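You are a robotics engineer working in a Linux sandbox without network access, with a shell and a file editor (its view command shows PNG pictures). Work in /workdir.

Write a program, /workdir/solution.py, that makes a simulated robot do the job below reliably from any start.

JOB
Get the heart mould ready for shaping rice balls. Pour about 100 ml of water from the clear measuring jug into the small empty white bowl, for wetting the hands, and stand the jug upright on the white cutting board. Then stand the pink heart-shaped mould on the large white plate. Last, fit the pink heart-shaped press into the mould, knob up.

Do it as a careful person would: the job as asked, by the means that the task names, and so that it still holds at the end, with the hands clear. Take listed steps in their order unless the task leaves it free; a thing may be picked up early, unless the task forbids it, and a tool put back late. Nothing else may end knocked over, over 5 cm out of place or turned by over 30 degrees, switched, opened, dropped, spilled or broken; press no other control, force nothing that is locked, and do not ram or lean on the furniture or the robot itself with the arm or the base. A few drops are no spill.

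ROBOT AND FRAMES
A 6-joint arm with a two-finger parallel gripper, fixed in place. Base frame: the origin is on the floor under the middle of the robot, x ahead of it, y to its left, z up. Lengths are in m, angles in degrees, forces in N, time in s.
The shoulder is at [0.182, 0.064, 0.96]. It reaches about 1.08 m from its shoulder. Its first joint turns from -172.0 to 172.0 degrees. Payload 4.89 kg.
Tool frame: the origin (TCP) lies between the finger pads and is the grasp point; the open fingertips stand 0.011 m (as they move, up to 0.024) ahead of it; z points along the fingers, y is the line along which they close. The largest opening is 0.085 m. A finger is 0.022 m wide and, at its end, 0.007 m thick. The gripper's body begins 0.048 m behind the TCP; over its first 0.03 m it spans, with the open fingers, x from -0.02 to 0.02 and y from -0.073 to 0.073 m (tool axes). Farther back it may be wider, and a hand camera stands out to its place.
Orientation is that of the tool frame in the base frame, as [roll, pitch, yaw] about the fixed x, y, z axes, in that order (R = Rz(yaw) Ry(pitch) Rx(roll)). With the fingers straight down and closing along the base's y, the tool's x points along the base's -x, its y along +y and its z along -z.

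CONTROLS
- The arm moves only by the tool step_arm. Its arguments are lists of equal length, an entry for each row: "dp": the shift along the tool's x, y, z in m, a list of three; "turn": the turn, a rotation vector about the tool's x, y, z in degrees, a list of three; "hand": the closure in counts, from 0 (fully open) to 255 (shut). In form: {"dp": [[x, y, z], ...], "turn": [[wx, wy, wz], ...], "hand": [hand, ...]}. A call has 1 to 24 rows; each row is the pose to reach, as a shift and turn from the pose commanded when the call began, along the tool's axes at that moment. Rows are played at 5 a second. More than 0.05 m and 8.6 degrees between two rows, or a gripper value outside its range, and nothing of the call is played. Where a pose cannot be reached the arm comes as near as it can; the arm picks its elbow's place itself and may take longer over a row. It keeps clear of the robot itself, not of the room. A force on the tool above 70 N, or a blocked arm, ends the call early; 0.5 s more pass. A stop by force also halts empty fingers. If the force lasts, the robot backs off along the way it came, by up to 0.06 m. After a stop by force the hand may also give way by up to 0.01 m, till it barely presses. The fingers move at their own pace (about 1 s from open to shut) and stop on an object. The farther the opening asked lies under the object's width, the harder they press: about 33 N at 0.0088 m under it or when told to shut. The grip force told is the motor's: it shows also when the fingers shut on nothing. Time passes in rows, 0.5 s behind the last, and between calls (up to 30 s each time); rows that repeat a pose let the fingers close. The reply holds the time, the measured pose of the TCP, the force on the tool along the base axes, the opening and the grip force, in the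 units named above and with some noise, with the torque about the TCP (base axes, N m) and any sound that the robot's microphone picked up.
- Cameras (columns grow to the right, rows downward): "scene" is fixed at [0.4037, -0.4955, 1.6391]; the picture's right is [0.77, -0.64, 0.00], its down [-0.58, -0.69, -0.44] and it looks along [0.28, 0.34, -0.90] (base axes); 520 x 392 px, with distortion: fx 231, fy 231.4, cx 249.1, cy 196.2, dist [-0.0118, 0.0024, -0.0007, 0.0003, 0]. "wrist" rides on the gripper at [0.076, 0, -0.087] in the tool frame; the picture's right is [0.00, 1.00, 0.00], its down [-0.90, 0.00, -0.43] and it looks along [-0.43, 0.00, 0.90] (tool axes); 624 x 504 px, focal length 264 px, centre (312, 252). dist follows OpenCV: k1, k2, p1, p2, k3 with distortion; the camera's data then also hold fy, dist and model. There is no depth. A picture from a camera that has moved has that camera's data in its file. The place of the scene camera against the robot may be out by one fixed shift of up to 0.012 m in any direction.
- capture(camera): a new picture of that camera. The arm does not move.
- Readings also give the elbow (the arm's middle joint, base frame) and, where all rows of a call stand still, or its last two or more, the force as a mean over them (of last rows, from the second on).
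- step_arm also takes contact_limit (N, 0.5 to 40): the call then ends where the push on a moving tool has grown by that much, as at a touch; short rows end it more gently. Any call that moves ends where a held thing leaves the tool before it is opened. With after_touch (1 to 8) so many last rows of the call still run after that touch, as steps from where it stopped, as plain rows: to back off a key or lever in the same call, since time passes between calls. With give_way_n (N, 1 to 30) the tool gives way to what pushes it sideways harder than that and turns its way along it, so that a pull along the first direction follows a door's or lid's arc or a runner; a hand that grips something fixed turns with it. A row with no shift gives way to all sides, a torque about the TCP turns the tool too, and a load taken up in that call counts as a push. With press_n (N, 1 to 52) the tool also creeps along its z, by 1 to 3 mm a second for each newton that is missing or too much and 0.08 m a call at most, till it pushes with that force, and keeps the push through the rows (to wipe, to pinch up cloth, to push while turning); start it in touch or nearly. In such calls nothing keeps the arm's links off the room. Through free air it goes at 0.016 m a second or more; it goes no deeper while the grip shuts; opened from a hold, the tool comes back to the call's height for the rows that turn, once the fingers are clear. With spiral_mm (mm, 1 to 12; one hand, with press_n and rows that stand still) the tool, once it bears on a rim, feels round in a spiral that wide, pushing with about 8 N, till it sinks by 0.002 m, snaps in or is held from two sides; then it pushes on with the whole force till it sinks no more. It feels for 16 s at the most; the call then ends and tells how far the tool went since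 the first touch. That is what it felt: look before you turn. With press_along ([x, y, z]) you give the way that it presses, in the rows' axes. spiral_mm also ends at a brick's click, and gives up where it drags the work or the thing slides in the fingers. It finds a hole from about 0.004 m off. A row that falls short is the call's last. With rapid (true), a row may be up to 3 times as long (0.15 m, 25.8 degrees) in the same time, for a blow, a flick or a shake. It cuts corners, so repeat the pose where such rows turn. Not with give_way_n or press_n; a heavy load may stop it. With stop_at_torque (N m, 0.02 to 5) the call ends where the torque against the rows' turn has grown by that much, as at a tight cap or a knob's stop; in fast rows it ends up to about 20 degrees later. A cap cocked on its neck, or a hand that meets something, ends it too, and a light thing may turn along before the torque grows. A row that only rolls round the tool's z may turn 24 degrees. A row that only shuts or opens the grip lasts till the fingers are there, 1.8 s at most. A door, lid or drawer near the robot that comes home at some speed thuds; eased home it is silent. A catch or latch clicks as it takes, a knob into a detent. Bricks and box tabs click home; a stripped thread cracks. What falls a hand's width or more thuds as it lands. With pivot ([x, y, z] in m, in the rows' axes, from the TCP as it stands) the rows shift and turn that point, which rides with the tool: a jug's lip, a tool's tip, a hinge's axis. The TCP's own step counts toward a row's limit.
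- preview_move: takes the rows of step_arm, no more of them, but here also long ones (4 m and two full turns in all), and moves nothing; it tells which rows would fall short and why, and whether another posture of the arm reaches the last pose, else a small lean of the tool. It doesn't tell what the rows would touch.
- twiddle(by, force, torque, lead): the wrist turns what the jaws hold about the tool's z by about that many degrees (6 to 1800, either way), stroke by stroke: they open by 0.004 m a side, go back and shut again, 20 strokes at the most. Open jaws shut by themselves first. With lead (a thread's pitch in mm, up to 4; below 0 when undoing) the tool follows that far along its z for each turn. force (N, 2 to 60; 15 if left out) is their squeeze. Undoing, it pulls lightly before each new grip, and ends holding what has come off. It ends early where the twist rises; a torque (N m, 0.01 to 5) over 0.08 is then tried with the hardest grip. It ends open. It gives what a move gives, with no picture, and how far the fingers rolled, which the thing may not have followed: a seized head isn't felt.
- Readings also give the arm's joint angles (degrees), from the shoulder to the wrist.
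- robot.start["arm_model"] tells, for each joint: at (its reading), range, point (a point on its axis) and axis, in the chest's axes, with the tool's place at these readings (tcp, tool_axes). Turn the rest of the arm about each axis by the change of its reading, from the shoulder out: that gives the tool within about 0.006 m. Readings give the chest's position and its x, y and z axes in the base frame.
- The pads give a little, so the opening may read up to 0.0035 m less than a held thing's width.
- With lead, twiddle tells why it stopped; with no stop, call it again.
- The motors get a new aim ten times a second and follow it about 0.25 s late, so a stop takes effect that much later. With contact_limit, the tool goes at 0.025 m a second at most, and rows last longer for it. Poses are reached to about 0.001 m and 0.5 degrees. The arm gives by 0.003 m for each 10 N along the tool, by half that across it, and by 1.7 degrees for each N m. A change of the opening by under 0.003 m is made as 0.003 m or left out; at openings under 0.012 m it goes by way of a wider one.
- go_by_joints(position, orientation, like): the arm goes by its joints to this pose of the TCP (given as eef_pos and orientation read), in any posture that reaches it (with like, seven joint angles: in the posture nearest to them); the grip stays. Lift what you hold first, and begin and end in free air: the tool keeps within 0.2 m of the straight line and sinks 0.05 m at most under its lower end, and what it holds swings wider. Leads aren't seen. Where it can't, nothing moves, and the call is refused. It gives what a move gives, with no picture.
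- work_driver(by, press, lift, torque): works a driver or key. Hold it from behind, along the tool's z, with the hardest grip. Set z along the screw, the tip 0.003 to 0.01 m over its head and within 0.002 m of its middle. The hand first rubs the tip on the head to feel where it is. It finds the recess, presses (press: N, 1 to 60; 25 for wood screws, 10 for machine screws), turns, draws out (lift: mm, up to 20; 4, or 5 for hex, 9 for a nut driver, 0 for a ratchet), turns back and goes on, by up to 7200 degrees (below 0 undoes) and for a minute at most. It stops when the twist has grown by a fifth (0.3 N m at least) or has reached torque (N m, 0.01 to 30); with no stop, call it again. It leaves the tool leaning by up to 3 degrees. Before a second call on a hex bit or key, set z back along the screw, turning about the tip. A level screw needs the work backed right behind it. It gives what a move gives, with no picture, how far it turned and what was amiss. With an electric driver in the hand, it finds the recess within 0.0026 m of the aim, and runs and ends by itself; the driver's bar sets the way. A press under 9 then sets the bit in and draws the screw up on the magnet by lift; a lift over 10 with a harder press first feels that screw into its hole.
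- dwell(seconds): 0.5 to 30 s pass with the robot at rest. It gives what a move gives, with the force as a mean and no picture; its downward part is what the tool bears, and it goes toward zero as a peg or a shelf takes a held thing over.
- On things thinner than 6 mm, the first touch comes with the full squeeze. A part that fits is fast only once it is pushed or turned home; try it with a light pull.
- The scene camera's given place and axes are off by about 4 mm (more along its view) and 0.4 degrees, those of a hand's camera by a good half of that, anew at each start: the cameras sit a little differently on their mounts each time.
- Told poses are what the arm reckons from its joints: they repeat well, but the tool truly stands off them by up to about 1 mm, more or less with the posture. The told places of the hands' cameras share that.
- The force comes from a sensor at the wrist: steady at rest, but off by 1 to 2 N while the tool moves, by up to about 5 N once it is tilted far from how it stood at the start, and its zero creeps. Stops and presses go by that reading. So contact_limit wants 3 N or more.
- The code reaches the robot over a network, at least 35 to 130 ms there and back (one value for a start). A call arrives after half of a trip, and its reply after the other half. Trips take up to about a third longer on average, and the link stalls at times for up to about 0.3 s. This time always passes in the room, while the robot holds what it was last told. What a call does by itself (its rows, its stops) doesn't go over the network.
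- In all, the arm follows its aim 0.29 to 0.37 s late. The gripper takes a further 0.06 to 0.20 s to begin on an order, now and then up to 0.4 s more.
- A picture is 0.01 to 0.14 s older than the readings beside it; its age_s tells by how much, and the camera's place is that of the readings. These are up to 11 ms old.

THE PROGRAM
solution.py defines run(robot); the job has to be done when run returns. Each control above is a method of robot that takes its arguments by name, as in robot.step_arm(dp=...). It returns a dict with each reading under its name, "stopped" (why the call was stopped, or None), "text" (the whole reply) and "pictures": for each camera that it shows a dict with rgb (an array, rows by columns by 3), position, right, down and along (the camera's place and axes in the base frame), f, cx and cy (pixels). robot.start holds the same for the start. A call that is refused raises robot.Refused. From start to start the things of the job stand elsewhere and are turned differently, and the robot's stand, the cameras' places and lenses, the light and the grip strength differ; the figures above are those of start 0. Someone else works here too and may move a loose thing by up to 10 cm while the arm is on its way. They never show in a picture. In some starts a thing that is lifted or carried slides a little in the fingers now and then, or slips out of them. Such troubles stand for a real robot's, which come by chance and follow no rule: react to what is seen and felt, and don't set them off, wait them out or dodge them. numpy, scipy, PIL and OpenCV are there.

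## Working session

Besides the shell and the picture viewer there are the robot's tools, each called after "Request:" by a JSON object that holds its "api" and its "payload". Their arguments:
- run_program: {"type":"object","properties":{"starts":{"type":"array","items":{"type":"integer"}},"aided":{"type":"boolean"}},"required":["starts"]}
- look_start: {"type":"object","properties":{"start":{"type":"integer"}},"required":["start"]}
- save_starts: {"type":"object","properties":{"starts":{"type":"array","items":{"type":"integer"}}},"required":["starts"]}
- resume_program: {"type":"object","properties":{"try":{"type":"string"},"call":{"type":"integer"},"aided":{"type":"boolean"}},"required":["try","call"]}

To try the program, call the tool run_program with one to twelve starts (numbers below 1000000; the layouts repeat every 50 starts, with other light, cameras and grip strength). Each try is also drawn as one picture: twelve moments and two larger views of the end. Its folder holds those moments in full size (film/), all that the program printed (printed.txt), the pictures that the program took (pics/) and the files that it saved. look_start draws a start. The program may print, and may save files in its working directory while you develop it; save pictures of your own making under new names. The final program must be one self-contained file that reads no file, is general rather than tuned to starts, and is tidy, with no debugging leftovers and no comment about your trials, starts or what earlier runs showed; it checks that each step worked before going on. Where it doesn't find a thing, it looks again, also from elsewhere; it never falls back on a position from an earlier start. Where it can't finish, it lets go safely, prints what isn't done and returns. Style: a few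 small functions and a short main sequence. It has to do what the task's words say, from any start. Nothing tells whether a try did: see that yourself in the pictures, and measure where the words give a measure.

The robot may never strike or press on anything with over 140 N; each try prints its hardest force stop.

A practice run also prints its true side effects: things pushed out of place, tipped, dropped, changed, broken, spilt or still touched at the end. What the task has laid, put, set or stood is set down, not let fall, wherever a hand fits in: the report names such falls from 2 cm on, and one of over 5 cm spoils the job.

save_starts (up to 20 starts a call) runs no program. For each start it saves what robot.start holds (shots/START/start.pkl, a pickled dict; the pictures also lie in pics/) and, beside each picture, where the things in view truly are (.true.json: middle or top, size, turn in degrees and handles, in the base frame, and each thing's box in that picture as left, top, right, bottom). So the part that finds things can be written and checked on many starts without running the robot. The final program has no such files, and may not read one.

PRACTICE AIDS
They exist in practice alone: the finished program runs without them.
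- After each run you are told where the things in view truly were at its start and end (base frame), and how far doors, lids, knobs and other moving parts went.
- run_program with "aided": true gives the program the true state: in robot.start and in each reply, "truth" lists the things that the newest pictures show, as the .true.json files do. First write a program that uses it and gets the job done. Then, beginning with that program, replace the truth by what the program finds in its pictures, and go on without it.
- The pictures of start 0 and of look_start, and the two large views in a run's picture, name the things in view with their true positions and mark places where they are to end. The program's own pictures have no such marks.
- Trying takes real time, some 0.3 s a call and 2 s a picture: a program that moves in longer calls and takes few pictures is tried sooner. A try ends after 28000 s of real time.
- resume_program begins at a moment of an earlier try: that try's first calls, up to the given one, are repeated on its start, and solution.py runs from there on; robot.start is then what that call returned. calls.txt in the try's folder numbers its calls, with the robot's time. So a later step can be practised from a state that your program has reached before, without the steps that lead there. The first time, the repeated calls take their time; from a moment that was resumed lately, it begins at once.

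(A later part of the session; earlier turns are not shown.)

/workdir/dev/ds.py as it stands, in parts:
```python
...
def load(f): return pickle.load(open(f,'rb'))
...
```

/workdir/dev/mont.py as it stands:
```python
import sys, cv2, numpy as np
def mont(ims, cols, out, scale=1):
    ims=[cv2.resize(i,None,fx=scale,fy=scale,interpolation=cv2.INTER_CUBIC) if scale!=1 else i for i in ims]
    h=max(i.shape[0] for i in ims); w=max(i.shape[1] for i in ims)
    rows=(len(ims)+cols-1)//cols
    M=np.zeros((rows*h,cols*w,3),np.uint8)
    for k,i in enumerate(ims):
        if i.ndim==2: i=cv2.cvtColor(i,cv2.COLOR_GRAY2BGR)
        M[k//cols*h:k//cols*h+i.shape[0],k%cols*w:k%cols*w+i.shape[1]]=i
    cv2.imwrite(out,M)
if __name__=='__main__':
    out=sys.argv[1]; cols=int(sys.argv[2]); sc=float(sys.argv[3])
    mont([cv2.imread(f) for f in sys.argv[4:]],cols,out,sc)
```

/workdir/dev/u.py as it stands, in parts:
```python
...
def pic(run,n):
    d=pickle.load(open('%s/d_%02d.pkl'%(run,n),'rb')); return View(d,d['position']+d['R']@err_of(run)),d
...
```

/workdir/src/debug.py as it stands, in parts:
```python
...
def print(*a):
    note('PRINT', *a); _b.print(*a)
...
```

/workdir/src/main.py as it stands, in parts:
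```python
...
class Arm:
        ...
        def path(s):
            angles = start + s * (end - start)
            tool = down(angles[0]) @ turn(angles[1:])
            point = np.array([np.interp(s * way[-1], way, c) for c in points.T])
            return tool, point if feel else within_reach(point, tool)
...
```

```bash
cd /workdir && sed -n 680,1013p src/main.py; cat dev/u.py; cat src/debug.py
```

```text
    def points(c):
        corners = at_height(start), at_height(c[:, :2]), at_height(c[:, 2:]), at_height(p)
        return np.concatenate([a + s * (b - a) for a, b in zip(corners, corners[1:])])

    def score(c):
        way = points(c)
        between = np.minimum(apart(way[1:], start), apart(way[1:], p)) / 0.1
        squeeze = (0.09 - scene.room(way[1:], arm.thing)).clip(0) / 0.03 * between.clip(0, 1)
        return -(apart(way[1:], way[:-1]) * (1 + squeeze ** 3)).sum(0)
    route, _ = search(score, [0.6, 0.03, 0.6, 0.03], [0.2, 0.52, 0.2, 0.52], 3000)
    way = points(route[None])[:, 0]
    tight = way[(scene.room(way, arm.thing) < grip.extent) & (apart(way, p) > 0.08)]
    note('route', route, scene.room(way, arm.thing).min(), len(tight))
    heights = [np.interp(apart(way, end), [0.16, 0.24], [end[2], grip.carry_height]) for end in (start, p)]
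    heights.append(grip.carry_height + 0.05 * (apart(way[:, None], tight) < 0.05).any(1))
    way[:, 2] = np.max(heights, axis=0)
    try:
        arm.move(R, p, 0.65, via=way[:-1])
    finally:
        setattr(scene, arm.thing, scene.ground(arm.p))


def set_down(arm, R, p):
    """Lower the held thing until it bears on something, about at this pose of the tool, and let go."""
    arm.move(R, p + 0.04 * Z, 0.5)
    touched = arm.move(R, p - 0.02 * Z, 0.08, feel=True)
    note('set down', arm.p - p)
    if not touched:
        raise Setback('it met no support')
    arm.release()


def let_go(arm, scene):
    """Put back whatever the hand still holds, and clear the hand."""
    arm.read(arm.robot.dwell(seconds=1))
    if arm.held and arm.gap > arm.least_gap:
        R = down(bearing(arm.p))
        if arm.thing == 'jug':
            scene.jug = scene.spare_places[0]
            R, p = arm.holding_at(rz(bearing(scene.jug) - 140), scene.jug)
            arm.move(R, at_height(arm.p, p[2] + 0.1), 0.5)
            arm.move(R, p + 0.1 * Z, 0.6)
        else:
            p = scene.spare_place(arm.thing) - R @ arm.held[1]
            arm.move(arm.R, at_height(arm.p, GRIPS[arm.thing].carry_height + 0.025), 0.5)
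            carry(arm, scene, R, p + 0.04 * Z)
        set_down(arm, R, p)
    else:
        arm.held = None
        arm.opening = max(arm.opening, min(OPEN, arm.gap + 0.02))
        arm.fingers(arm.opening)
        arm.move(arm.R, arm.p + 0.075 * Z * (arm.p[2] < TRAVEL_HEIGHT), 0.5)


# ---------------------------------------------------------------- the steps

def survey(arm, scene):
    """Find all the things of the job."""
    arm.opening, views = OPEN, []
    for x in (0.47, 0.6, 0.53):
        views = list(survey_views(arm, x))
        if scene.bowl is None:
            scene.bowl = find_rim(views, BOWL_RIM)
        if scene.plate is None:
            scene.plate = find_rim(views, PLATE_RIM)
        scene.board = scene.board or find_board(views)
        if scene.bowl is None or scene.plate is None or scene.board is None:
            continue
        scene.jug = spot_jug(views, scene.bowl)
        mould = next(filter(None, map(scene.find_mould, views)), None)
        press = next(filter(None, map(scene.find_press, views)), None)
        if scene.jug is not None and mould and press:
            break
    else:
        raise Setback('not all the things are to be seen')
    scene.mould, scene.press = mould[0], scene.ground(press[0])
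    scene.spare_places = [scene.jug, scene.mould, scene.press]
    scene.clutter = [(spot, 0.04, 0.058) for spot in views[0].patches(views[0].yellow > 0.12)]
    mixing_bowl = find_rim(views, MIXING_BOWL_RIM)
    if mixing_bowl is not None:
        scene.clutter.append((mixing_bowl, 0.11, 0.125))
    note('clutter', [c[0] for c in scene.clutter])


def take_jug(arm, scene):
    """Pinch the jug's wall from above, beside the handle."""
    def find(view):
        spot = spot_jug([view], scene.bowl)
        return spot is not None and find_jug(view, scene.ground(spot))
    (foot, handle), top_view = locate(arm, 'jug', scene.jug, 0.37, find)
    scene.jug = foot
    side_view = take(arm, 'jug', rz(handle) @ JUG_GRIP[0], foot + rz(handle) @ JUG_GRIP[1], (rz(handle), foot),
                     lambda view: find_jug(view, foot, handle, (0.005, 0.005, 5), 0.15))
    if scene.water is None:
        scene.water = jug_volume([top_view, side_view], foot)


def watch_jug(arm, view):
    held, fit = jug_in_hand(view, arm.R, arm.p)
    if fit < 0.13:
        raise Setback('the jug is not seen well in the hand')
    arm.held = held


def measure_water(arm, scene):
    """With the jug in hand, look into the bowl and reckon how much has been poured."""
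    for height in (0.29, 0.29, 0.36, 0.29):
        R = down(bearing(scene.bowl) - 80)
        arm.move(R, arm.viewpoint(scene.bowl + R @ [-0.008, 0.02, 0], height, R), 0.65)
        view = arm.look()
        bowl = find_rim([view], BOWL_RIM, scene.bowl, (0.12, 0.12))
        if bowl is not None:
            moved, scene.bowl = apart(bowl, scene.bowl), bowl
            if moved < 0.02:
                break
    else:
        raise Setback('the bowl is not to be seen')
    watch_jug(arm, view)
    seen = bowl_volume([view, arm.look(), arm.look()], bowl) if scene.tilt else 0
    kept = np.interp(scene.tilt, JUG_TILTS, JUG_KEEPS)
    if seen:
        scene.water = seen + kept
    elif seen == 0 and scene.poured == 0:
        scene.water = min(scene.water, kept)
    scene.poured = max(0, scene.water - kept)
    note('POURED', seen, 'tilt', scene.tilt, 'water', scene.water)


def tip_jug(arm, scene, tilt):
    """Tip the jug over the bowl to this tilt, hold it there while the water runs, and right it again."""
    upright = rz(bearing(scene.bowl) - 140)

    def pose(angle):
        jug = upright @ turn(-angle * Y)
        hang = (jug @ (JUG_LIP + JUG_WATER_RADIUS * X))[2] + 0.03 * np.cos(np.radians(angle)) ** 2
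        lip = at_height(scene.bowl + 0.015 * upright[:, 0], COUNTER + BOWL_RIM[1] + max(0.035, hang))
        return arm.holding_at(jug, lip - jug @ JUG_LIP)
    arm.move(*pose(0), 0.65)
    arm.follow(lambda s: pose(s * (tilt - 13)), (tilt - 13) / 5)
    watch_jug(arm, arm.look())
    scene.tilt = tilt
    arm.follow(lambda s: pose(tilt - 13 * (1 - s)), 14)
    for _ in range(2):
        watch_jug(arm, arm.look())
        arm.play([pose(tilt)] * 3)
    arm.follow(lambda s: pose(tilt * (1 - s)), 16)


def pour_water(arm, scene):
    """Pour a part, see in the bowl how much that was, and top it up."""
    take_jug(arm, scene)
    measure_water(arm, scene)
    while scene.poured < 0.89 * WANTED_ML:
        if scene.tilt >= JUG_TILTS[-1]:
            raise Setback('the jug is empty')
        if arm.held[1][2] > JUG_HELD[1][2] + 0.025:
            raise Setback('the jug has slid too far in the fingers')
        aim = WANTED_ML * (1.02 if scene.poured > 15 else 0.42)
        tip_jug(arm, scene, np.interp(scene.water - aim, JUG_KEEPS[::-1], JUG_TILTS[::-1]))
        measure_water(arm, scene)


def stand_jug(arm, scene):
    if not arm.held:
        take_jug(arm, scene)
    R = down(0)
    arm.move(R, at_height(scene.board[0] - [0.02, 0.05, 0], COUNTER + 0.26), 0.65)
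    scene.board = find_board([arm.look()], scene.board[0], (0.11, 0.11)) or scene.board
    scene.jug, jug = scene.board[0], rz(-60)
    set_down(arm, *arm.holding_at(jug, scene.jug))
    for shift in (0, 0.05 * Z, 0.05 * Y):
        arm.move(arm.R, arm.p + shift)
        if find_jug(arm.look(), scene.jug, heading(jug[:, 0]), (0.015, 0.015, 20), 0.15):
            return
    raise Setback('the jug is not seen upright on the board')


def locate_mould(arm, scene, height=0.3):
    (scene.mould, angle), view = locate(arm, 'mould', scene.mould, height, scene.find_mould)
    return angle, view


def take_mould(arm, scene):
    """Pinch the mould's wall on one of its straight flanks."""
    angle, _ = locate_mould(arm, scene)
    grips = [(down(angle + 47 * side + flip), scene.mould + rz(angle) @ [0.0196 * side, -0.0156, 0.03])
             for side in (1, -1) for flip in (0, 180)]

    def merit(grip):
        R, p = grip
        step = max(scene.ground(p + 0.025 * side * R[:, 1])[2] for side in (1, -1)) - scene.mould[2]
        return min(scene.hand_room(R, p, 'mould'), 0.02) - 2 * step - 5e-5 * abs(wrist_turn(p, heading(-R[:, 0])))
    pose = rz(angle), scene.mould
    take(arm, 'mould', *max(grips, key=merit), pose, heart_in_place(MOULD, *pose))


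def stand_mould(arm, scene):
    take_mould(arm, scene)
    R = down(bearing(scene.plate))
    carry(arm, scene, R, at_height(scene.plate + 0.02 * R[:, 0], COUNTER + 0.085))
    scene.update_plate(arm.look())
    scene.mould = scene.ground(within_reach(scene.plate + 0.15 * Z, R))
    set_down(arm, R, scene.mould - R @ arm.held[1])
    if not scene.mould_on_plate(locate_mould(arm, scene)[1]):
        raise Setback('the mould is not on the middle of the plate')


def right_press(arm, scene, knob, towards, tilt):
    """Take a press that leans or lies by its knob, and stand it up at a free place."""
    axis = rz(towards) @ turn(tilt * Y)
    across, floor = axis[:, 1], scene.ground(knob)[2]
    yaw = min((towards, towards + 180), key=lambda yaw: abs(wrist_turn(knob, yaw)))
    for lean in np.minimum((36, 18, 0), tilt):
        R = turn(lean * across) @ down(yaw)
        p = knob - 0.002 * axis[:, 2] - 0.012 * R[:, 2]
        p[2] = max(p[2], floor + 0.027)
        if scene.hand_room(R, p, 'press') > 0.005 and not out_of_reach(p + 0.05 * Z, R):
            break
    note('right', knob, towards, tilt, lean)
    take(arm, 'press', R, p, (axis, knob - KNOB_HEIGHT * axis[:, 2]), lambda view: True)
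    place = scene.spare_place('press')
    swing = np.clip(lean - tilt, -40, 0) if tilt - lean < 85 else lean
    spin = bearing(place) - yaw
    R = rz(spin) @ turn(swing * across) @ down(yaw)
    carry(arm, scene, R, at_height(place, GRIPS['press'].carry_height))
    outline = placed(np.r_[0.03 * RING, KNOB_HEIGHT * Z + KNOB_RADIUS * RING], R @ arm.held[0], R @ arm.held[1])
    set_down(arm, R, place - outline[:, 2].min() * Z)


def beside_mould(arm, scene, R):
    """The tool's place from which the camera sees both the mould and the held press."""
    return arm.viewpoint(scene.mould - 0.005 * R[:, 0], 0.215, R)


def take_press(arm, scene, mould_angle):
    """Grip the press by its knob, with the hand so turned that it can later see and reach the mould."""
    for _ in range(4):
        (knob, angle, tilt), _ = locate(arm, 'press', scene.press, 0.3, scene.find_press)
        scene.press = scene.ground(knob)
        if not tilt:
            break
        right_press(arm, scene, knob, angle, tilt)
    else:
        raise Setback('the press does not stand up')
    p = knob + 0.014 * Z

    def merit(yaw):
        later = yaw + mould_angle - angle
        view = beside_mould(arm, scene, down(later))
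        wrists = abs(np.array([wrist_turn(p, yaw), wrist_turn(view, later), wrist_turn(scene.mould, later)]))
        room = min(scene.hand_room(down(yaw), p, 'press'), scene.hand_room(down(later), view, 'mould'), 0.03)
        leaning = [out_of_reach(scene.mould + 0.11 * Z, down(later) @ turn(lean * X)) for lean in (12, -12)]
        short = 2 * out_of_reach(view, down(later)) + np.mean(leaning)
        return room - short - 2e-5 * wrists.sum() - (wrists.max() > 155)
    pose = rz(angle), knob - KNOB_HEIGHT * Z
    take(arm, 'press', down(max(range(0, 360, 10), key=merit)), p, pose, heart_in_place(PRESS, *pose))


def insert_press(arm, scene, angle):
    """Line the held press up with the mould and lower it in by feel. If it keeps meeting the rim, aim aside."""
    gripped, R = arm.held, arm.holding_at(rz(angle), scene.mould)[0]
    carry(arm, scene, R, beside_mould(arm, scene, R))
    for aside in 0.0012 * np.r_[np.zeros((2, 3)), RING[[0, 24, 12, 36, 6, 30]]]:
        arm.move(R, beside_mould(arm, scene, R), 0.65)
        view = arm.look()
        held, fit = press_in_hand(view, arm.R, arm.p, gripped)
        view.hide(placed(placed(1.08 * PRESS[0], *held), arm.R, arm.p))
        mould = scene.find_mould(view)
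        if fit < 0.65 or not mould:
            raise Setback('the press or the mould is not seen well')
        arm.held, (scene.mould, angle) = held, mould
        if not scene.mould_on_plate(view):
            raise Setback('the mould has left the plate')
        R, p = arm.holding_at(rz(angle), scene.mould + aside)
        if out_of_reach(p + 0.035 * Z, R) > 0.004:
            raise Setback('the press has turned too far in the fingers')
        if abs(turn_of(arm.R.T @ R)[2]) < 12 and apart(view.at, scene.mould) < 0.04:
            for height in (0.06, 0.047):                    # the short second move takes up the arm's lag
                arm.move(R, p + height * Z, 0.65)
                note('above', arm.p - p, turn_of(arm.R.T @ R))
            scene.press = scene.mould
            arm.move(R, p - 0.006 * Z, 0.055, feel=True)
            note('inserted', arm.p - p)
            if arm.p[2] < p[2] + 0.006:
                return
            arm.move(R, at_height(arm.p, p[2] + 0.06), 0.3)
    raise Setback('the press does not go in')


def fit_press(arm, scene):
    """Put the press into the mould, until a look from above shows it seated there."""
    for _ in range(4):
        angle, view = locate_mould(arm, scene)
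        if mould_filled(view, scene.mould, angle):
            knob = find_knob(view, MOULD, scene.mould, angle)
            if np.linalg.norm(knob - scene.mould - KNOB_HEIGHT * Z) < 0.006:
                return
            right_press(arm, scene, knob, *leaning(knob, scene.mould))
        elif scene.mould_on_plate(view):
            take_press(arm, scene, angle)
            insert_press(arm, scene, angle)
            arm.release()
        else:
            stand_mould(arm, scene)
    raise Setback('the press is not seated')


def attempt(step, arm, scene):
    """Do a step, with several tries. The hand is left empty and clear if it fails."""
    for _ in range(8):
        try:
            note('STEP', step.__name__)
            step(arm, scene)
            return True
        except (Setback, arm.robot.Refused) as why:
            print(f'{step.__name__}: {why}')
        for _ in range(3):
            try:
                let_go(arm, scene)
                break
            except (Setback, arm.robot.Refused) as why:
                print(f'letting go: {why}')
    return False


def run(robot):
    arm, scene = Arm(robot), Scene()
    steps = [(survey, 'finding the things'), (pour_water, 'the water in the bowl'), (stand_jug, 'the jug on the board'),
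             (stand_mould, 'the mould on the plate'), (fit_press, 'the press in the mould')]
    for k, (step, _) in enumerate(steps):
        if not attempt(step, arm, scene):
            print('Not done:', ', '.join(what for _, what in steps[k:]))
            return
    print(f'Done, with about {scene.poured:.0f} ml in the bowl.')
import sys,time,glob,pickle,os; sys.path[:0]=['/workdir/src','/workdir/dev']
import numpy as np, cv2
import main as M
from main import *
from mont import mont
LOGS=[]
def note(*a): LOGS.append(a)
M.note=note
np.set_printoptions(precision=4,suppress=True,linewidth=200)
def err_of(run):
    l=open(run+'/log.txt').readline(); return np.array([float(x) for x in l[l.index('[')+1:l.index(']')].split()])
def pic(run,n):
    d=pickle.load(open('%s/d_%02d.pkl'%(run,n),'rb')); return View(d,d['position']+d['R']@err_of(run)),d
def draw(im,view,pts,col,s=1):
    for q in view.pixel(np.asarray(pts).reshape(-1,3)): cv2.circle(im,(int((q[0]+.5)*s),int((q[1]+.5)*s)),1,col,-1)


# ---- development wrapper
import pickle as _pk, builtins as _b, traceback as _tb
_LOG = open('log.txt', 'w', buffering=1); _S = dict(t=0, n=0, calls=0, truth={})
np.set_printoptions(precision=4, suppress=True, linewidth=250)
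def note(*a):
    _LOG.write('%6.1f c%d p%d ' % (_S['t'], _S['calls'], _S['n'] - 1) + ' '.join('%.3f' % x if isinstance(x, (float, np.floating)) else str(x) for x in a) + '\n')
def print(*a):
    note('PRINT', *a); _b.print(*a)
class _Robot:
    def __init__(s, robot): s.r = robot; s.start = robot.start; s.Refused = robot.Refused
    def truth(s, r):
        for t in r.get('truth') or []:
            o = _S['truth'].get(t['name']); _S['truth'][t['name']] = t
    def step_arm(s, **k):
        r = s.r.step_arm(**k); _S['t'] = r['t']; _S['calls'] += 1; _S['last'] = r; s.truth(r)
        if r['stopped']: note('  stopped', r['stopped'][:50], r['eef_pos'], r['wrist_force'], r['finger_gap'])
        for l in r['text'].split('\n'):
            if 'reach' in l or 'sound' in l or 'hear' in l: note('  !', l[:150])
        return r
    def dwell(s, **k):
        r = s.r.dwell(**k); _S['t'] = r['t']; _S['calls'] += 1; return r
    def capture(s, **k):
        r = s.r.capture(**k); _S['calls'] += 1; s.truth(r); d = dict(r['pictures']['wrist']); l = _S['last']
        d.update(all=dict(_S['truth']), tcp=np.array(l['eef_pos']), R=Rotation.from_euler('xyz', l['orientation'], degrees=True).as_matrix(), gap=l['finger_gap'])
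        j = _S['truth'].get('measuring jug')
        if j and j.get('tilt', 0) > 40: note('  true tilt', j['tilt'])
        _pk.dump(d, open('d_%02d.pkl' % _S['n'], 'wb')); _S['n'] += 1
        return r
_run = run
def run(robot):
    try: _run(_Robot(robot))
    except Exception:
        print(_tb.format_exc())
```

```bash
cd /workdir && ls runs/029_start112 runs/029_start112/pics | head -60; head -60 runs/029_start112/log.txt; cat dev/mont.py; python - <<'E'
import sys; sys.path.insert(0,'dev')
from u import *
r='runs/029_start112'
mont([pic(r,n)[1]['rgb'] for n in range(4)],2,'view/a.png',1)
E
```

```text
runs/029_start112:
calls.txt
d_00.pkl
d_01.pkl
d_02.pkl
d_03.pkl
d_04.pkl
d_05.pkl
d_06.pkl
d_07.pkl
d_08.pkl
d_09.pkl
d_10.pkl
d_11.pkl
d_12.pkl
d_13.pkl
d_14.pkl
d_15.pkl
d_16.pkl
d_17.pkl
d_18.pkl
d_19.pkl
d_20.pkl
d_21.pkl
d_22.pkl
d_23.pkl
d_24.pkl
d_25.pkl
d_26.pkl
d_27.pkl
d_28.pkl
d_29.pkl
d_30.pkl
d_31.pkl
d_32.pkl
d_33.pkl
d_34.pkl
d_35.pkl
d_36.pkl
d_37.pkl
d_38.pkl
d_39.pkl
d_40.pkl
d_41.pkl
d_42.pkl
d_43.pkl
d_44.pkl
d_45.pkl
d_46.pkl
d_47.pkl
d_48.pkl
d_49.pkl
d_50.pkl
d_51.pkl
d_52.pkl
d_53.pkl
d_54.pkl
d_55.pkl
d_56.pkl
d_57.pkl
   0.0 c0 p-1 mount [-0.0002  0.0002 -0.0006] 0.556
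   0.0 c0 p-1 STEP survey
  10.6 c6 p2 rim 0.059 [ 0.8721 -0.1813] 0.421
  10.6 c6 p2 rim 0.100 [ 0.7314 -0.2584] 0.545
  10.6 c6 p2 board [  0.3381  -0.4779 124.4886] 0.529
  23.2 c12 p5 rim 0.059 [0.4117 0.0893] 0.488
  23.2 c12 p5 board [  0.3801  -0.559  180.9732] 0.763
  35.1 c18 p8 rim 0.059 [0.3385 0.0097] 0.469
  35.1 c18 p8 PRINT survey: not all the things are to be seen
  40.5 c21 p8 STEP survey
  49.7 c27 p11 rim 0.059 [ 0.4744 -0.0585] 0.523
  49.7 c27 p11 spot [ 0.5107 -0.2664] 0.374
  49.7 c27 p11 best [0.4369 0.0949 0.9   ] 41.173 0.954
  49.7 c27 p11 best [0.4369 0.0949 0.9   ] 41.173 0.954
  49.7 c27 p11 best [0.5072 0.2224 0.9   ] -149.146 0.263
  49.7 c27 p11 best [0.484  0.2187 0.9125] -100.851 0.475
  49.7 c27 p11 best [0.4389 0.0904 0.9   ] 42.026 0.955
  49.7 c27 p11 best [0.5086 0.2333 0.9   ] -55.415 0.378
  49.7 c27 p11 best [0.5003 0.2403 0.9125] 57.807 0.690
  49.7 c27 p11 rim 0.107 [ 0.3711 -0.5275] 0.320
  49.7 c27 p11 clutter [array([0.8853, 0.363 , 0.92  ])]
  49.7 c27 p11 STEP pour_water
  58.6 c29 p12 spot [ 0.5103 -0.2641] 0.430
  58.6 c29 p12 jug [  0.5271  -0.2443 133.4891] 0.199
  61.7 c31 p13 spot [ 0.3474 -0.2078] 0.356
  61.7 c31 p13 jug [  0.3674  -0.2091 145.4955] 0.369
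  65.3 c33 p14 spot [ 0.512  -0.2641] 0.269
  65.3 c33 p14 jug [  0.5113  -0.2633 188.0442] 0.160
  70.5 c35 p15 spot [0.7875 0.3521] 0.226
  70.5 c35 p15 jug [ 0.7715  0.3721 49.5595] 0.174
  74.3 c37 p16 spot [ 0.5126 -0.2677] 0.330
  74.3 c37 p16 jug [   0.5093   -0.2645 -174.443 ] 0.429
  78.5 c39 p17 spot [ 0.5101 -0.2641] 0.515
  78.5 c39 p17 jug [  0.5086  -0.2637 188.4151] 0.230
  82.2 c41 p18 spot [ 0.5117 -0.264 ] 0.488
  82.2 c41 p18 jug [   0.5103   -0.2635 -144.4275] 0.384
  85.5 c43 p19 spot [ 0.5102 -0.2644] 0.739
  85.5 c43 p19 jug [   0.51    -0.264 -172.814] 0.578
  91.8 c46 p20 jug [   0.5099   -0.2639 -170.7151] 0.479
  96.0 c48 p21 jug [   0.511    -0.2644 -171.9031] 0.198
  98.5 c49 p21 gap 0.003
 101.2 c50 p21 level [ 0.5105 -0.2644  0.0332  0.051 ] 0.406
 103.6 c52 p22 rim 0.059 [ 0.4735 -0.0585] 0.540
 103.6 c52 p22 jug held [ 0.2186  0.2094  0.2943  0.063   0.0853 -0.0066] 0.322
 103.6 c52 p22 POURED 0 tilt 0 water 211.980
 109.7 c55 p23 jug held [ 0.2793  0.3038  0.2978 -0.1077  0.1516  0.643 ] 0.600
 113.9 c57 p24 jug held [0.092  0.4591 0.368  0.0615 0.1909 0.6262] 0.594
 115.7 c59 p25 jug held [ 0.1815  0.422   0.329  -0.0904  0.2417  0.9178] 0.549
 123.9 c63 p26 rim 0.059 [ 0.4735 -0.0582] 0.619
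 123.9 c63 p26 jug held [0.1682 0.3297 0.13   0.0625 0.0995 0.0811] 0.338
 123.9 c65 p28 bowl water [ 0.4736 -0.0583  0.0228] 0.839
 123.9 c65 p28 POURED 58.425 tilt 65.785 water 228.405
 130.5 c68 p29 jug held [ 0.3163  0.3561  0.2529 -0.0231  0.13    0.4697] 0.620
 134.7 c70 p30 jug held [ 0.1866  0.4988  0.2958 -0.0445  0.2077  0.9115] 0.566
 136.5 c72 p31 jug held [ 0.2084  0.4754  0.2503 -0.0449  0.2267  0.8619] 0.562
 145.1 c76 p32 rim 0.059 [ 0.4725 -0.0579] 0.512
 145.1 c76 p32 jug held [ 0.1575  0.29    0.0779 -0.0134  0.1048  0.1623] 0.297
 145.1 c78 p34 bowl water [ 0.4732 -0.0577  0.0305] 0.539
 145.1 c78 p34 POURED 104.649 tilt 69.523 water 231.054
 145.1 c78 p34 STEP stand_jug
import sys, cv2, numpy as np
def mont(ims, cols, out, scale=1):
    ims=[cv2.resize(i,None,fx=scale,fy=scale,interpolation=cv2.INTER_CUBIC) if scale!=1 else i for i in ims]
    h=max(i.shape[0] for i in ims); w=max(i.shape[1] for i in ims)
    rows=(len(ims)+cols-1)//cols
    M=np.zeros((rows*h,cols*w,3),np.uint8)
    for k,i in enumerate(ims):
        if i.ndim==2: i=cv2.cvtColor(i,cv2.COLOR_GRAY2BGR)
        M[k//cols*h:k//cols*h+i.shape[0],k%cols*w:k%cols*w+i.shape[1]]=i
    cv2.imwrite(out,M)
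if __name__=='__main__':
    out=sys.argv[1]; cols=int(sys.argv[2]); sc=float(sys.argv[3])
    mont([cv2.imread(f) for f in sys.argv[4:]],cols,out,sc)
```

View /workdir/view/a.png

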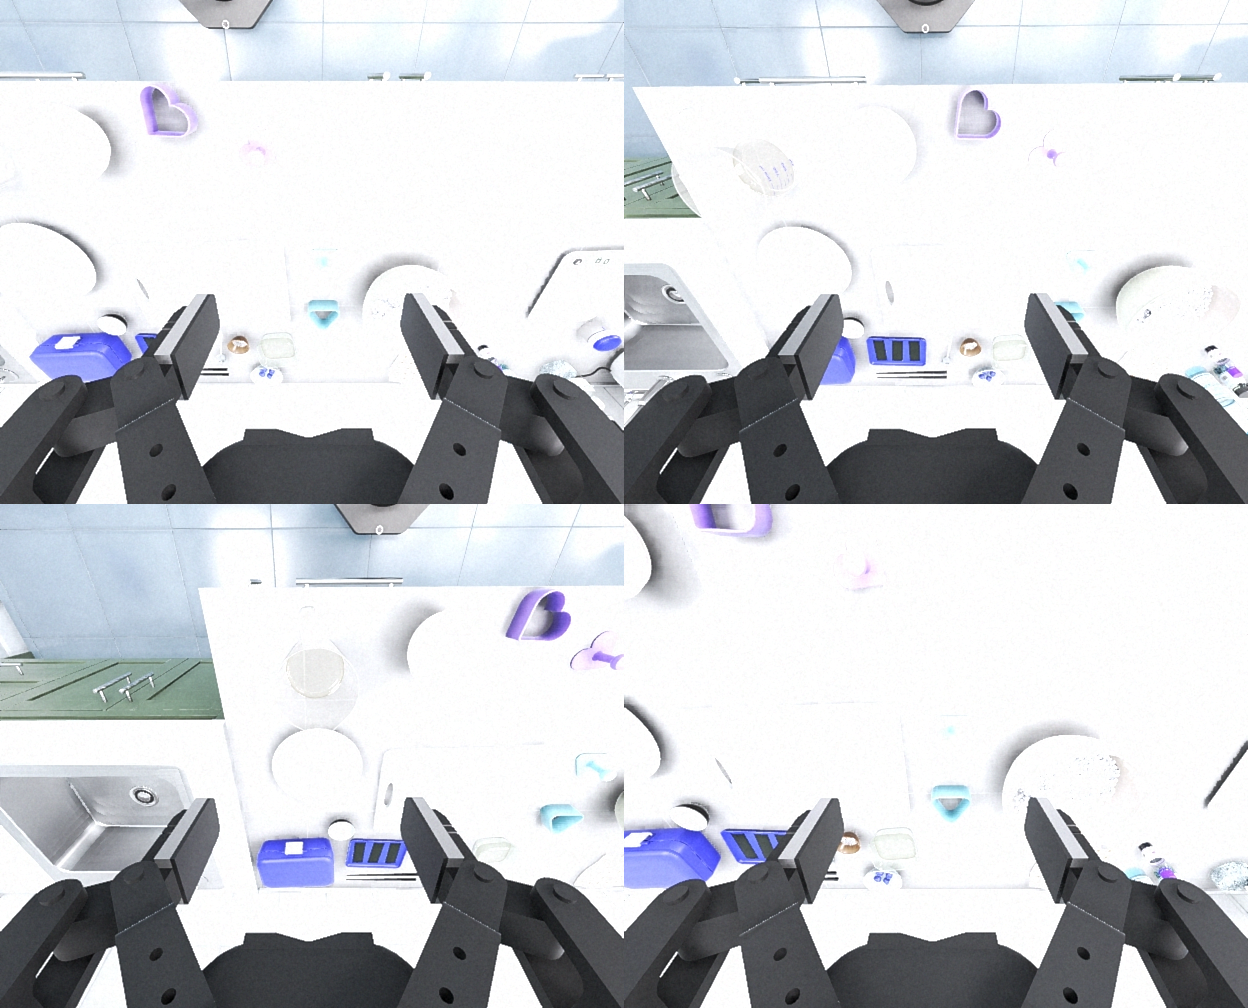

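Request:
{"api": "save_starts", "payload": {"starts": [112,116,117,118,119,120,121,122,123,124,125,126,127,128,129,150,151,152,153,154]}}

```text
shots/112: start.pkl, pics/000_scene.true.json, pics/000_wrist.true.json
shots/116: start.pkl, pics/000_scene.true.json, pics/000_wrist.true.json
shots/117: start.pkl, pics/000_scene.true.json, pics/000_wrist.true.json
shots/118: start.pkl, pics/000_scene.true.json, pics/000_wrist.true.json
shots/119: start.pkl, pics/000_scene.true.json, pics/000_wrist.true.json
shots/120: start.pkl, pics/000_scene.true.json, pics/000_wrist.true.json
shots/121: start.pkl, pics/000_scene.true.json, pics/000_wrist.true.json
shots/122: start.pkl, pics/000_scene.true.json, pics/000_wrist.true.json
shots/123: start.pkl, pics/000_scene.true.json, pics/000_wrist.true.json
shots/124: start.pkl, pics/000_scene.true.json, pics/000_wrist.true.json
shots/125: start.pkl, pics/000_scene.true.json, pics/000_wrist.true.json
shots/126: start.pkl, pics/000_scene.true.json, pics/000_wrist.true.json
shots/127: start.pkl, pics/000_scene.true.json, pics/000_wrist.true.json
shots/128: start.pkl, pics/000_scene.true.json, pics/000_wrist.true.json
shots/129: start.pkl, pics/000_scene.true.json, pics/000_wrist.true.json
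shots/150: start.pkl, pics/000_scene.true.json, pics/000_wrist.true.json
shots/151: start.pkl, pics/000_scene.true.json, pics/000_wrist.true.json
shots/152: start.pkl, pics/000_scene.true.json, pics/000_wrist.true.json
shots/153: start.pkl, pics/000_scene.true.json, pics/000_wrist.true.json
shots/154: start.pkl, pics/000_scene.true.json, pics/000_wrist.true.json
```

```bash
cd /workdir && sed -n 60,100p runs/029_start112/log.txt; ls runs/029_start112/pics | head -5; python - <<'E'
import sys; sys.path.insert(0,'dev')
from u import *
import glob
res=[]
for r in sorted(glob.glob('runs/*')):
    f=r+'/d_01.pkl'
    if os.path.exists(f):
        d=pickle.load(open(f,'rb'))
        if 'rgb' not in d: continue
        a=d['rgb'][100:250].astype(float)
        res.append((r.split('start')[1], np.median(a.mean(2)), (a.min(2)>251).mean()))
seen={}
for s,m,g in res: seen[s]=(m,g)
for s,(m,g) in sorted(seen.items(), key=lambda t:-t[1][0]): print(s,round(m),round(g,2),end=' | ')
E
```

```text
 145.1 c78 p34 STEP stand_jug
 150.7 c80 p35 board [  0.2674  -0.6721 123.0552] 0.681
 157.6 c82 p35 set down [-0.0002 -0.0004 -0.0199]
 157.6 c82 p35 PRINT stand_jug: it met no support
 176.5 c88 p35   stopped stopped in row 14: the force on the tool changed b [0.4601, -0.2435, 1.0045] [0.0, 0.1, -2.7] 0.003
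 176.5 c88 p35 set down [-0.0004  0.0001  0.0003]
 180.0 c90 p35 STEP stand_jug
 185.2 c93 p36 spot [ 0.5123 -0.2669] 0.401
 185.2 c93 p36 jug [  0.5083  -0.2662 189.9195] 0.298
 188.3 c95 p37 spot [ 0.5119 -0.2663] 0.478
 188.3 c95 p37 jug [  0.5083  -0.2664 189.4834] 0.390
 191.6 c97 p38 spot [ 0.5118 -0.2669] 0.368
 191.6 c97 p38 jug [  0.5078  -0.2663 190.    ] 0.239
 197.2 c99 p39 spot [0.33   0.3965] 0.247
 197.2 c99 p39 jug [ 0.3236  0.3876 89.3933] 0.418
 201.3 c101 p40 spot [0.33   0.2498] 0.212
 201.3 c101 p40 jug [   0.31      0.2542 -126.1864] 0.324
 206.1 c103 p41 spot [ 0.3306 -0.0947] 0.274
 206.1 c103 p41 jug [ 0.3278 -0.1147 91.9361] 0.350
 210.0 c105 p42 spot [ 0.5069 -0.2682] 0.225
 210.0 c105 p42 jug [   0.5107   -0.2653 -135.5409] 0.132
 215.3 c107 p43 spot [0.4155 0.1154] 0.214
 215.3 c107 p43 jug [   0.4289    0.1352 -126.7283] 0.192
 219.3 c109 p44 spot [0.416  0.0897] 0.269
 219.3 c109 p44 jug [  0.4203   0.0808 142.6891] 0.406
 222.7 c111 p45 spot [0.3328 0.0516] 0.192
 226.8 c113 p46 spot [ 0.5126 -0.2659] 0.438
 226.8 c113 p46 jug [  0.5098  -0.2656 186.2186] 0.278
 226.8 c113 p46 PRINT stand_jug: the jug is not to be seen
 232.8 c116 p46 STEP stand_jug
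 234.8 c118 p47 spot [ 0.5122 -0.2669] 0.386
 234.8 c118 p47 jug [  0.5083  -0.266  189.9858] 0.277
 237.9 c120 p48 spot [ 0.511  -0.2638] 0.446
 237.9 c120 p48 jug [  0.5085  -0.2664 189.8688] 0.316
 243.4 c122 p49 spot [0.3757 0.1741] 0.228
 243.4 c122 p49 jug [   0.3932    0.1931 -173.5129] 0.311
 247.3 c124 p50 spot [ 0.5086 -0.2653] 0.376
 247.3 c124 p50 jug [  0.5095  -0.2662 189.5252] 0.554
 251.5 c126 p51 spot [ 0.5121 -0.2664] 0.350
 251.5 c126 p51 jug [   0.5069   -0.2662 -170.1225] 0.223
 254.9 c128 p52 spot [ 0.5079 -0.264 ] 0.377
000_scene.json
000_scene.png
000_wrist.json
000_wrist.png
003_wrist.json
73 255 0.78 | 112 254 0.75 | 26 249 0.35 | 1 248 0.15 | 103 247 0.21 | 9 247 0.3 | 27 236 0.14 | 109 235 0.12 | 8 229 0.03 | 19 229 0.05 | 104 228 0.08 | 67 228 0.05 | 69 227 0.03 | 17 226 0.04 | 71 225 0.05 | 107 224 0.03 | 79 223 0.04 | 3 222 0.03 | 111 222 0.02 | 21 218 0.04 | 7 216 0.0 | 52 216 0.0 | 20 216 0.01 | 105 216 0.1 | 0 214 0.0 | 18 214 0.01 | 106 214 0.0 | 77 212 0.0 | 16 212 0.0 | 28 212 0.0 | 72 212 0.0 | 50 210 0.0 | 116 210 0.0 | 25 208 0.0 | 55 207 0.0 | 102 205 0.0 | 115 205 0.0 | 14 204 0.0 | 66 204 0.0 | 54 204 0.0 | 59 203 0.0 | 60 202 0.0 | 110 202 0.0 | 70 202 0.0 | 100 201 0.0 | 114 201 0.0 | 65 201 0.0 | 68 201 0.0 | 61 200 0.0 | 113 200 0.0 | 2 200 0.0 | 15 200 0.0 | 108 200 0.0 | 24 199 0.0 | 5 199 0.0 | 4 198 0.0 | 12 198 0.0 | 13 197 0.0 | 29 196 0.0 | 57 196 0.0 | 74 196 0.0 | 78 195 0.0 | 10 194 0.0 | 76 194 0.0 | 58 193 0.0 | 6 193 0.0 | 53 192 0.0 | 63 192 0.0 | 75 191 0.0 | 64 190 0.0 | 56 189 0.0 | 51 188 0.0 | 62 186 0.0 | 11 179 0.0 | 101 177 0.0 | 23 174 0.0 | 22 173 0.0 | 
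```

```bash
cd /workdir && python - <<'E'
import sys; sys.path.insert(0,'dev')
from u import *
import glob
for r in sorted(glob.glob('shots/*'), key=lambda s:int(s.split('/')[1])):
    d=pickle.load(open(r+'/start.pkl','rb'))
    w=d['pictures']['wrist']['rgb'][:260].astype(float); s=d['pictures']['scene']['rgb'].astype(float)
    print(r.split('/')[1], 'w %.0f %.2f s %.0f %.2f'%(np.percentile(w.mean(2),75),(w.min(2)>251).mean(),np.percentile(s.mean(2),85),(s.min(2)>251).mean()),end=' | ')
d=pickle.load(open('shots/112/start.pkl','rb'))
mont([d['pictures']['scene']['rgb'][...,::-1],d['pictures']['wrist']['rgb'][...,::-1]],2,'view/a.png',1.3)
E
```

```text
0 w 187 0.00 s 223 0.00 | 1 w 238 0.02 s 209 0.00 | 2 w 204 0.00 s 204 0.00 | 3 w 218 0.00 s 168 0.00 | 4 w 200 0.00 s 222 0.00 | 5 w 191 0.00 s 247 0.07 | 6 w 195 0.00 s 217 0.00 | 7 w 218 0.00 s 255 0.28 | 8 w 243 0.06 s 195 0.00 | 9 w 252 0.24 s 221 0.00 | 10 w 200 0.00 s 194 0.00 | 11 w 197 0.00 s 211 0.00 | 12 w 197 0.00 s 207 0.00 | 13 w 188 0.00 s 194 0.00 | 14 w 207 0.00 s 219 0.00 | 15 w 208 0.00 s 235 0.01 | 16 w 208 0.00 s 228 0.00 | 17 w 187 0.00 s 234 0.01 | 18 w 228 0.01 s 202 0.00 | 19 w 215 0.01 s 223 0.00 | 20 w 232 0.01 s 232 0.03 | 21 w 213 0.00 s 238 0.01 | 22 w 170 0.00 s 226 0.00 | 23 w 178 0.00 s 251 0.12 | 24 w 194 0.00 s 212 0.00 | 25 w 203 0.00 s 246 0.03 | 26 w 254 0.30 s 210 0.00 | 27 w 224 0.00 s 220 0.00 | 28 w 161 0.00 s 223 0.00 | 29 w 199 0.00 s 208 0.00 | 60 w 210 0.00 s 214 0.00 | 71 w 205 0.00 s 193 0.00 | 76 w 188 0.00 s 232 0.00 | 101 w 205 0.00 s 189 0.00 | 102 w 231 0.02 s 214 0.00 | 103 w 233 0.01 s 253 0.16 | 112 w 244 0.14 s 225 0.00 | 116 w 204 0.00 s 206 0.01 | 117 w 199 0.00 s 213 0.00 | 118 w 208 0.00 s 232 0.01 | 119 w 213 0.00 s 215 0.00 | 120 w 194 0.00 s 246 0.08 | 121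 w 191 0.00 s 237 0.01 | 122 w 207 0.00 s 230 0.00 | 123 w 204 0.00 s 229 0.00 | 124 w 220 0.00 s 223 0.00 | 125 w 204 0.00 s 216 0.00 | 126 w 244 0.07 s 226 0.00 | 127 w 214 0.00 s 239 0.03 | 128 w 207 0.00 s 249 0.11 | 129 w 231 0.02 s 218 0.00 | 150 w 199 0.00 s 221 0.00 | 151 w 212 0.00 s 216 0.00 | 152 w 202 0.00 s 181 0.00 | 153 w 189 0.00 s 213 0.00 | 154 w 223 0.00 s 225 0.00 | 
```

View /workdir/view/a.png

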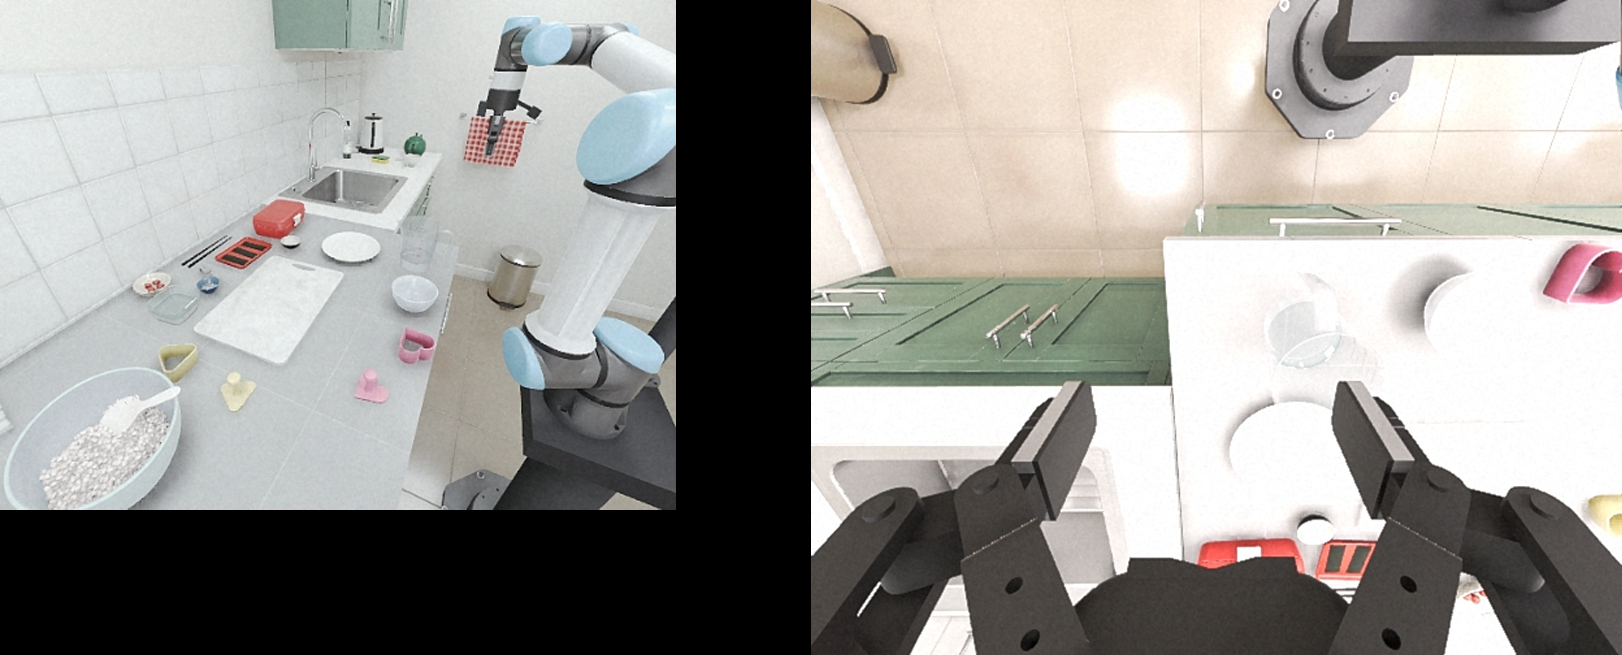

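```bash
cd /workdir && ls -d runs/*start73; python - <<'E'
import sys; sys.path.insert(0,'dev')
from u import *
r='runs/029_start112'
r2='runs/025_start73'
ims=[pickle.load(open('%s/d_%02d.pkl'%(r,n),'rb'))['rgb'][...,::-1] for n in (12,19,20,22,32,44)]+[pickle.load(open('%s/d_%02d.pkl'%(r2,n),'rb'))['rgb'][...,::-1] for n in (0,1,2)]
mont(ims,3,'view/a.png',0.9)
E
grep -v "jug held" runs/025_start73/log.txt | cut -c1-120 | head -70
```

```text
runs/025_start73
   0.0 c0 p-1 mount [ 0.001  -0.0021  0.0013] 0.566
   0.0 c0 p-1 STEP survey
   9.0 c6 p2 rim 0.059 [0.4487 0.0217] 0.703
   9.0 c6 p2 rim 0.100 [ 0.7624 -0.2933] 0.751
   9.0 c6 p2 board [ 0.8183  0.0819 91.8309] 0.708
  20.9 c12 p5 board [ 0.8149  0.0792 91.2406] 0.830
  20.9 c12 p5 spot [ 0.5403 -0.1594] 0.528
  20.9 c12 p5 best [0.579  0.1862 0.9   ] 124.423 0.802
  20.9 c12 p5 best [0.579  0.1862 0.9   ] 124.423 0.802
  20.9 c12 p5 best [0.4414 0.4132 0.9   ] 72.702 0.342
  20.9 c12 p5 best [0.481  0.4194 0.9125] 55.337 0.378
  20.9 c12 p5 best [0.5771 0.18   0.9   ] 126.360 0.934
  20.9 c12 p5 best [0.4641 0.4056 0.9   ] 127.989 0.947
  20.9 c12 p5 rim 0.107 [ 0.4885 -0.509 ] 0.398
  20.9 c12 p5 clutter [array([0.8613, 0.3595, 0.92  ]), array([0.9134, 0.3636, 0.92  ])]
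  20.9 c12 p5 STEP pour_water
  29.9 c14 p6 spot [ 0.5404 -0.1594] 0.780
  29.9 c14 p6 jug [   0.5396   -0.1602 -105.1618] 0.662
  34.2 c17 p7 jug [   0.5388   -0.1593 -105.148 ] 0.477
  38.2 c19 p8 jug [   0.5384   -0.162  -108.2349] 0.197
  40.6 c20 p8 gap 0.004
  43.2 c21 p8 level [ 0.5405 -0.1599  0.0339  0.0504] 0.432
  45.5 c23 p9 rim 0.059 [0.4471 0.0197] 0.767
  45.5 c23 p9 POURED 0 tilt 0 water 216.680
  64.8 c34 p13 rim 0.059 [0.4473 0.0189] 0.699
  64.8 c36 p15 bowl water [0.4461 0.0198 0.0208] 0.784
  64.8 c36 p15 POURED 47.840 tilt 65.404 water 222.520
  84.5 c47 p19 rim 0.059 [0.4477 0.0189] 0.741
  84.5 c49 p21 bowl water [0.4461 0.0197 0.0294] 0.389
  84.5 c49 p21 POURED 97.125 tilt 69.778 water 220.645
  84.5 c49 p21 STEP stand_jug
  89.3 c51 p22 board [ 0.8156  0.0794 91.5559] 0.985
  95.0 c53 p22   stopped stopped in row 14: the force on the tool changed b [0.8142, 0.024, 1.0152] [0.0, -0.4, -2.7] 0.
  95.0 c53 p22 set down [ 0.0004 -0.0003 -0.0002]
  99.7 c57 p23 jug [  0.8165   0.0785 -59.9983] 0.404
  99.7 c57 p23 STEP stand_mould
 104.0 c60 p24 best [0.5823 0.1841 0.9   ] 124.257 0.873
 108.1 c63 p25 in place 0.811
 111.0 c65 p26 in place 0.736
 113.2 c66 p26 gap 0.003
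 115.0 c67 p26 route [0.6233 0.0585 0.634  0.0213] 0.086 0
 119.7 c69 p27 rim 0.100 [ 0.7578 -0.2933] 0.383
 124.6 c71 p27   stopped stopped in row 14: the force on the tool changed b [0.7699, -0.2687, 0.9364] [0.4, -0.4, 1.5] 0
 124.6 c71 p27 set down [-0.0003  0.0008  0.0004]
 131.9 c76 p28 best [ 0.7619 -0.2938  0.906 ] 110.636 0.837
 131.9 c76 p28 rim 0.100 [ 0.7582 -0.2954] 0.735
 131.9 c76 p28 STEP fit_press
 134.1 c78 p29 best [ 0.7601 -0.2925  0.906 ] 111.268 0.994
 134.1 c78 p29 mould floor 0.023
 134.1 c78 p29 rim 0.100 [ 0.7588 -0.2949] 0.960
 140.2 c80 p30 best [0.4593 0.4174 0.9   ] 35.994 0.175
 140.2 c80 p30 best [0.4646 0.4064 0.9   ] 36.403 0.238
 140.2 c80 p30 best [0.4387 0.3911 0.9125] -178.021 0.493
 142.6 c82 p31 best [0.4536 0.4137 0.9   ] -104.327 0.407
 142.6 c82 p31 best [0.4646 0.4088 0.9   ] 129.776 0.891
 142.6 c82 p31 knob [-0.0023 -0.0016  0.047 ] 0.847
 145.1 c84 p32 best [0.457 0.403 0.9  ] 129.196 0.426
 145.1 c84 p32 best [0.4639 0.4088 0.9   ] 129.788 0.970
 145.1 c84 p32 knob [-0.0021 -0.0023  0.047 ] 0.844
 150.1 c87 p33 in place 0.676
 153.0 c89 p34 in place 0.713
 155.1 c90 p34 gap 0.027
 156.6 c91 p34 route [ 0.6669 -0.0477  0.8    -0.1301] 0.021 1
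 165.0 c94 p35 press held [-1.1695 -1.1309  0.0054  1.0559 -0.0067  2.4973] 0.980
 165.0 c94 p35 best [ 0.7599 -0.2917  0.906 ] 110.557 0.959
 165.0 c94 p35 rim 0.100 [ 0.7581 -0.2946] 0.518
 174.1 c97 p35   stopped stopped in row 13: the force on the tool changed b [0.7614, -0.2919, 0.9691] [0.6, 0.5, 0.5] 0.
 174.1 c97 p35 inserted [ 0.0002  0.0001 -0.0004]
 181.2 c102 p36 best [ 0.7596 -0.2924  0.906 ] 110.417 1.000
 181.2 c102 p36 mould floor 0.238
```

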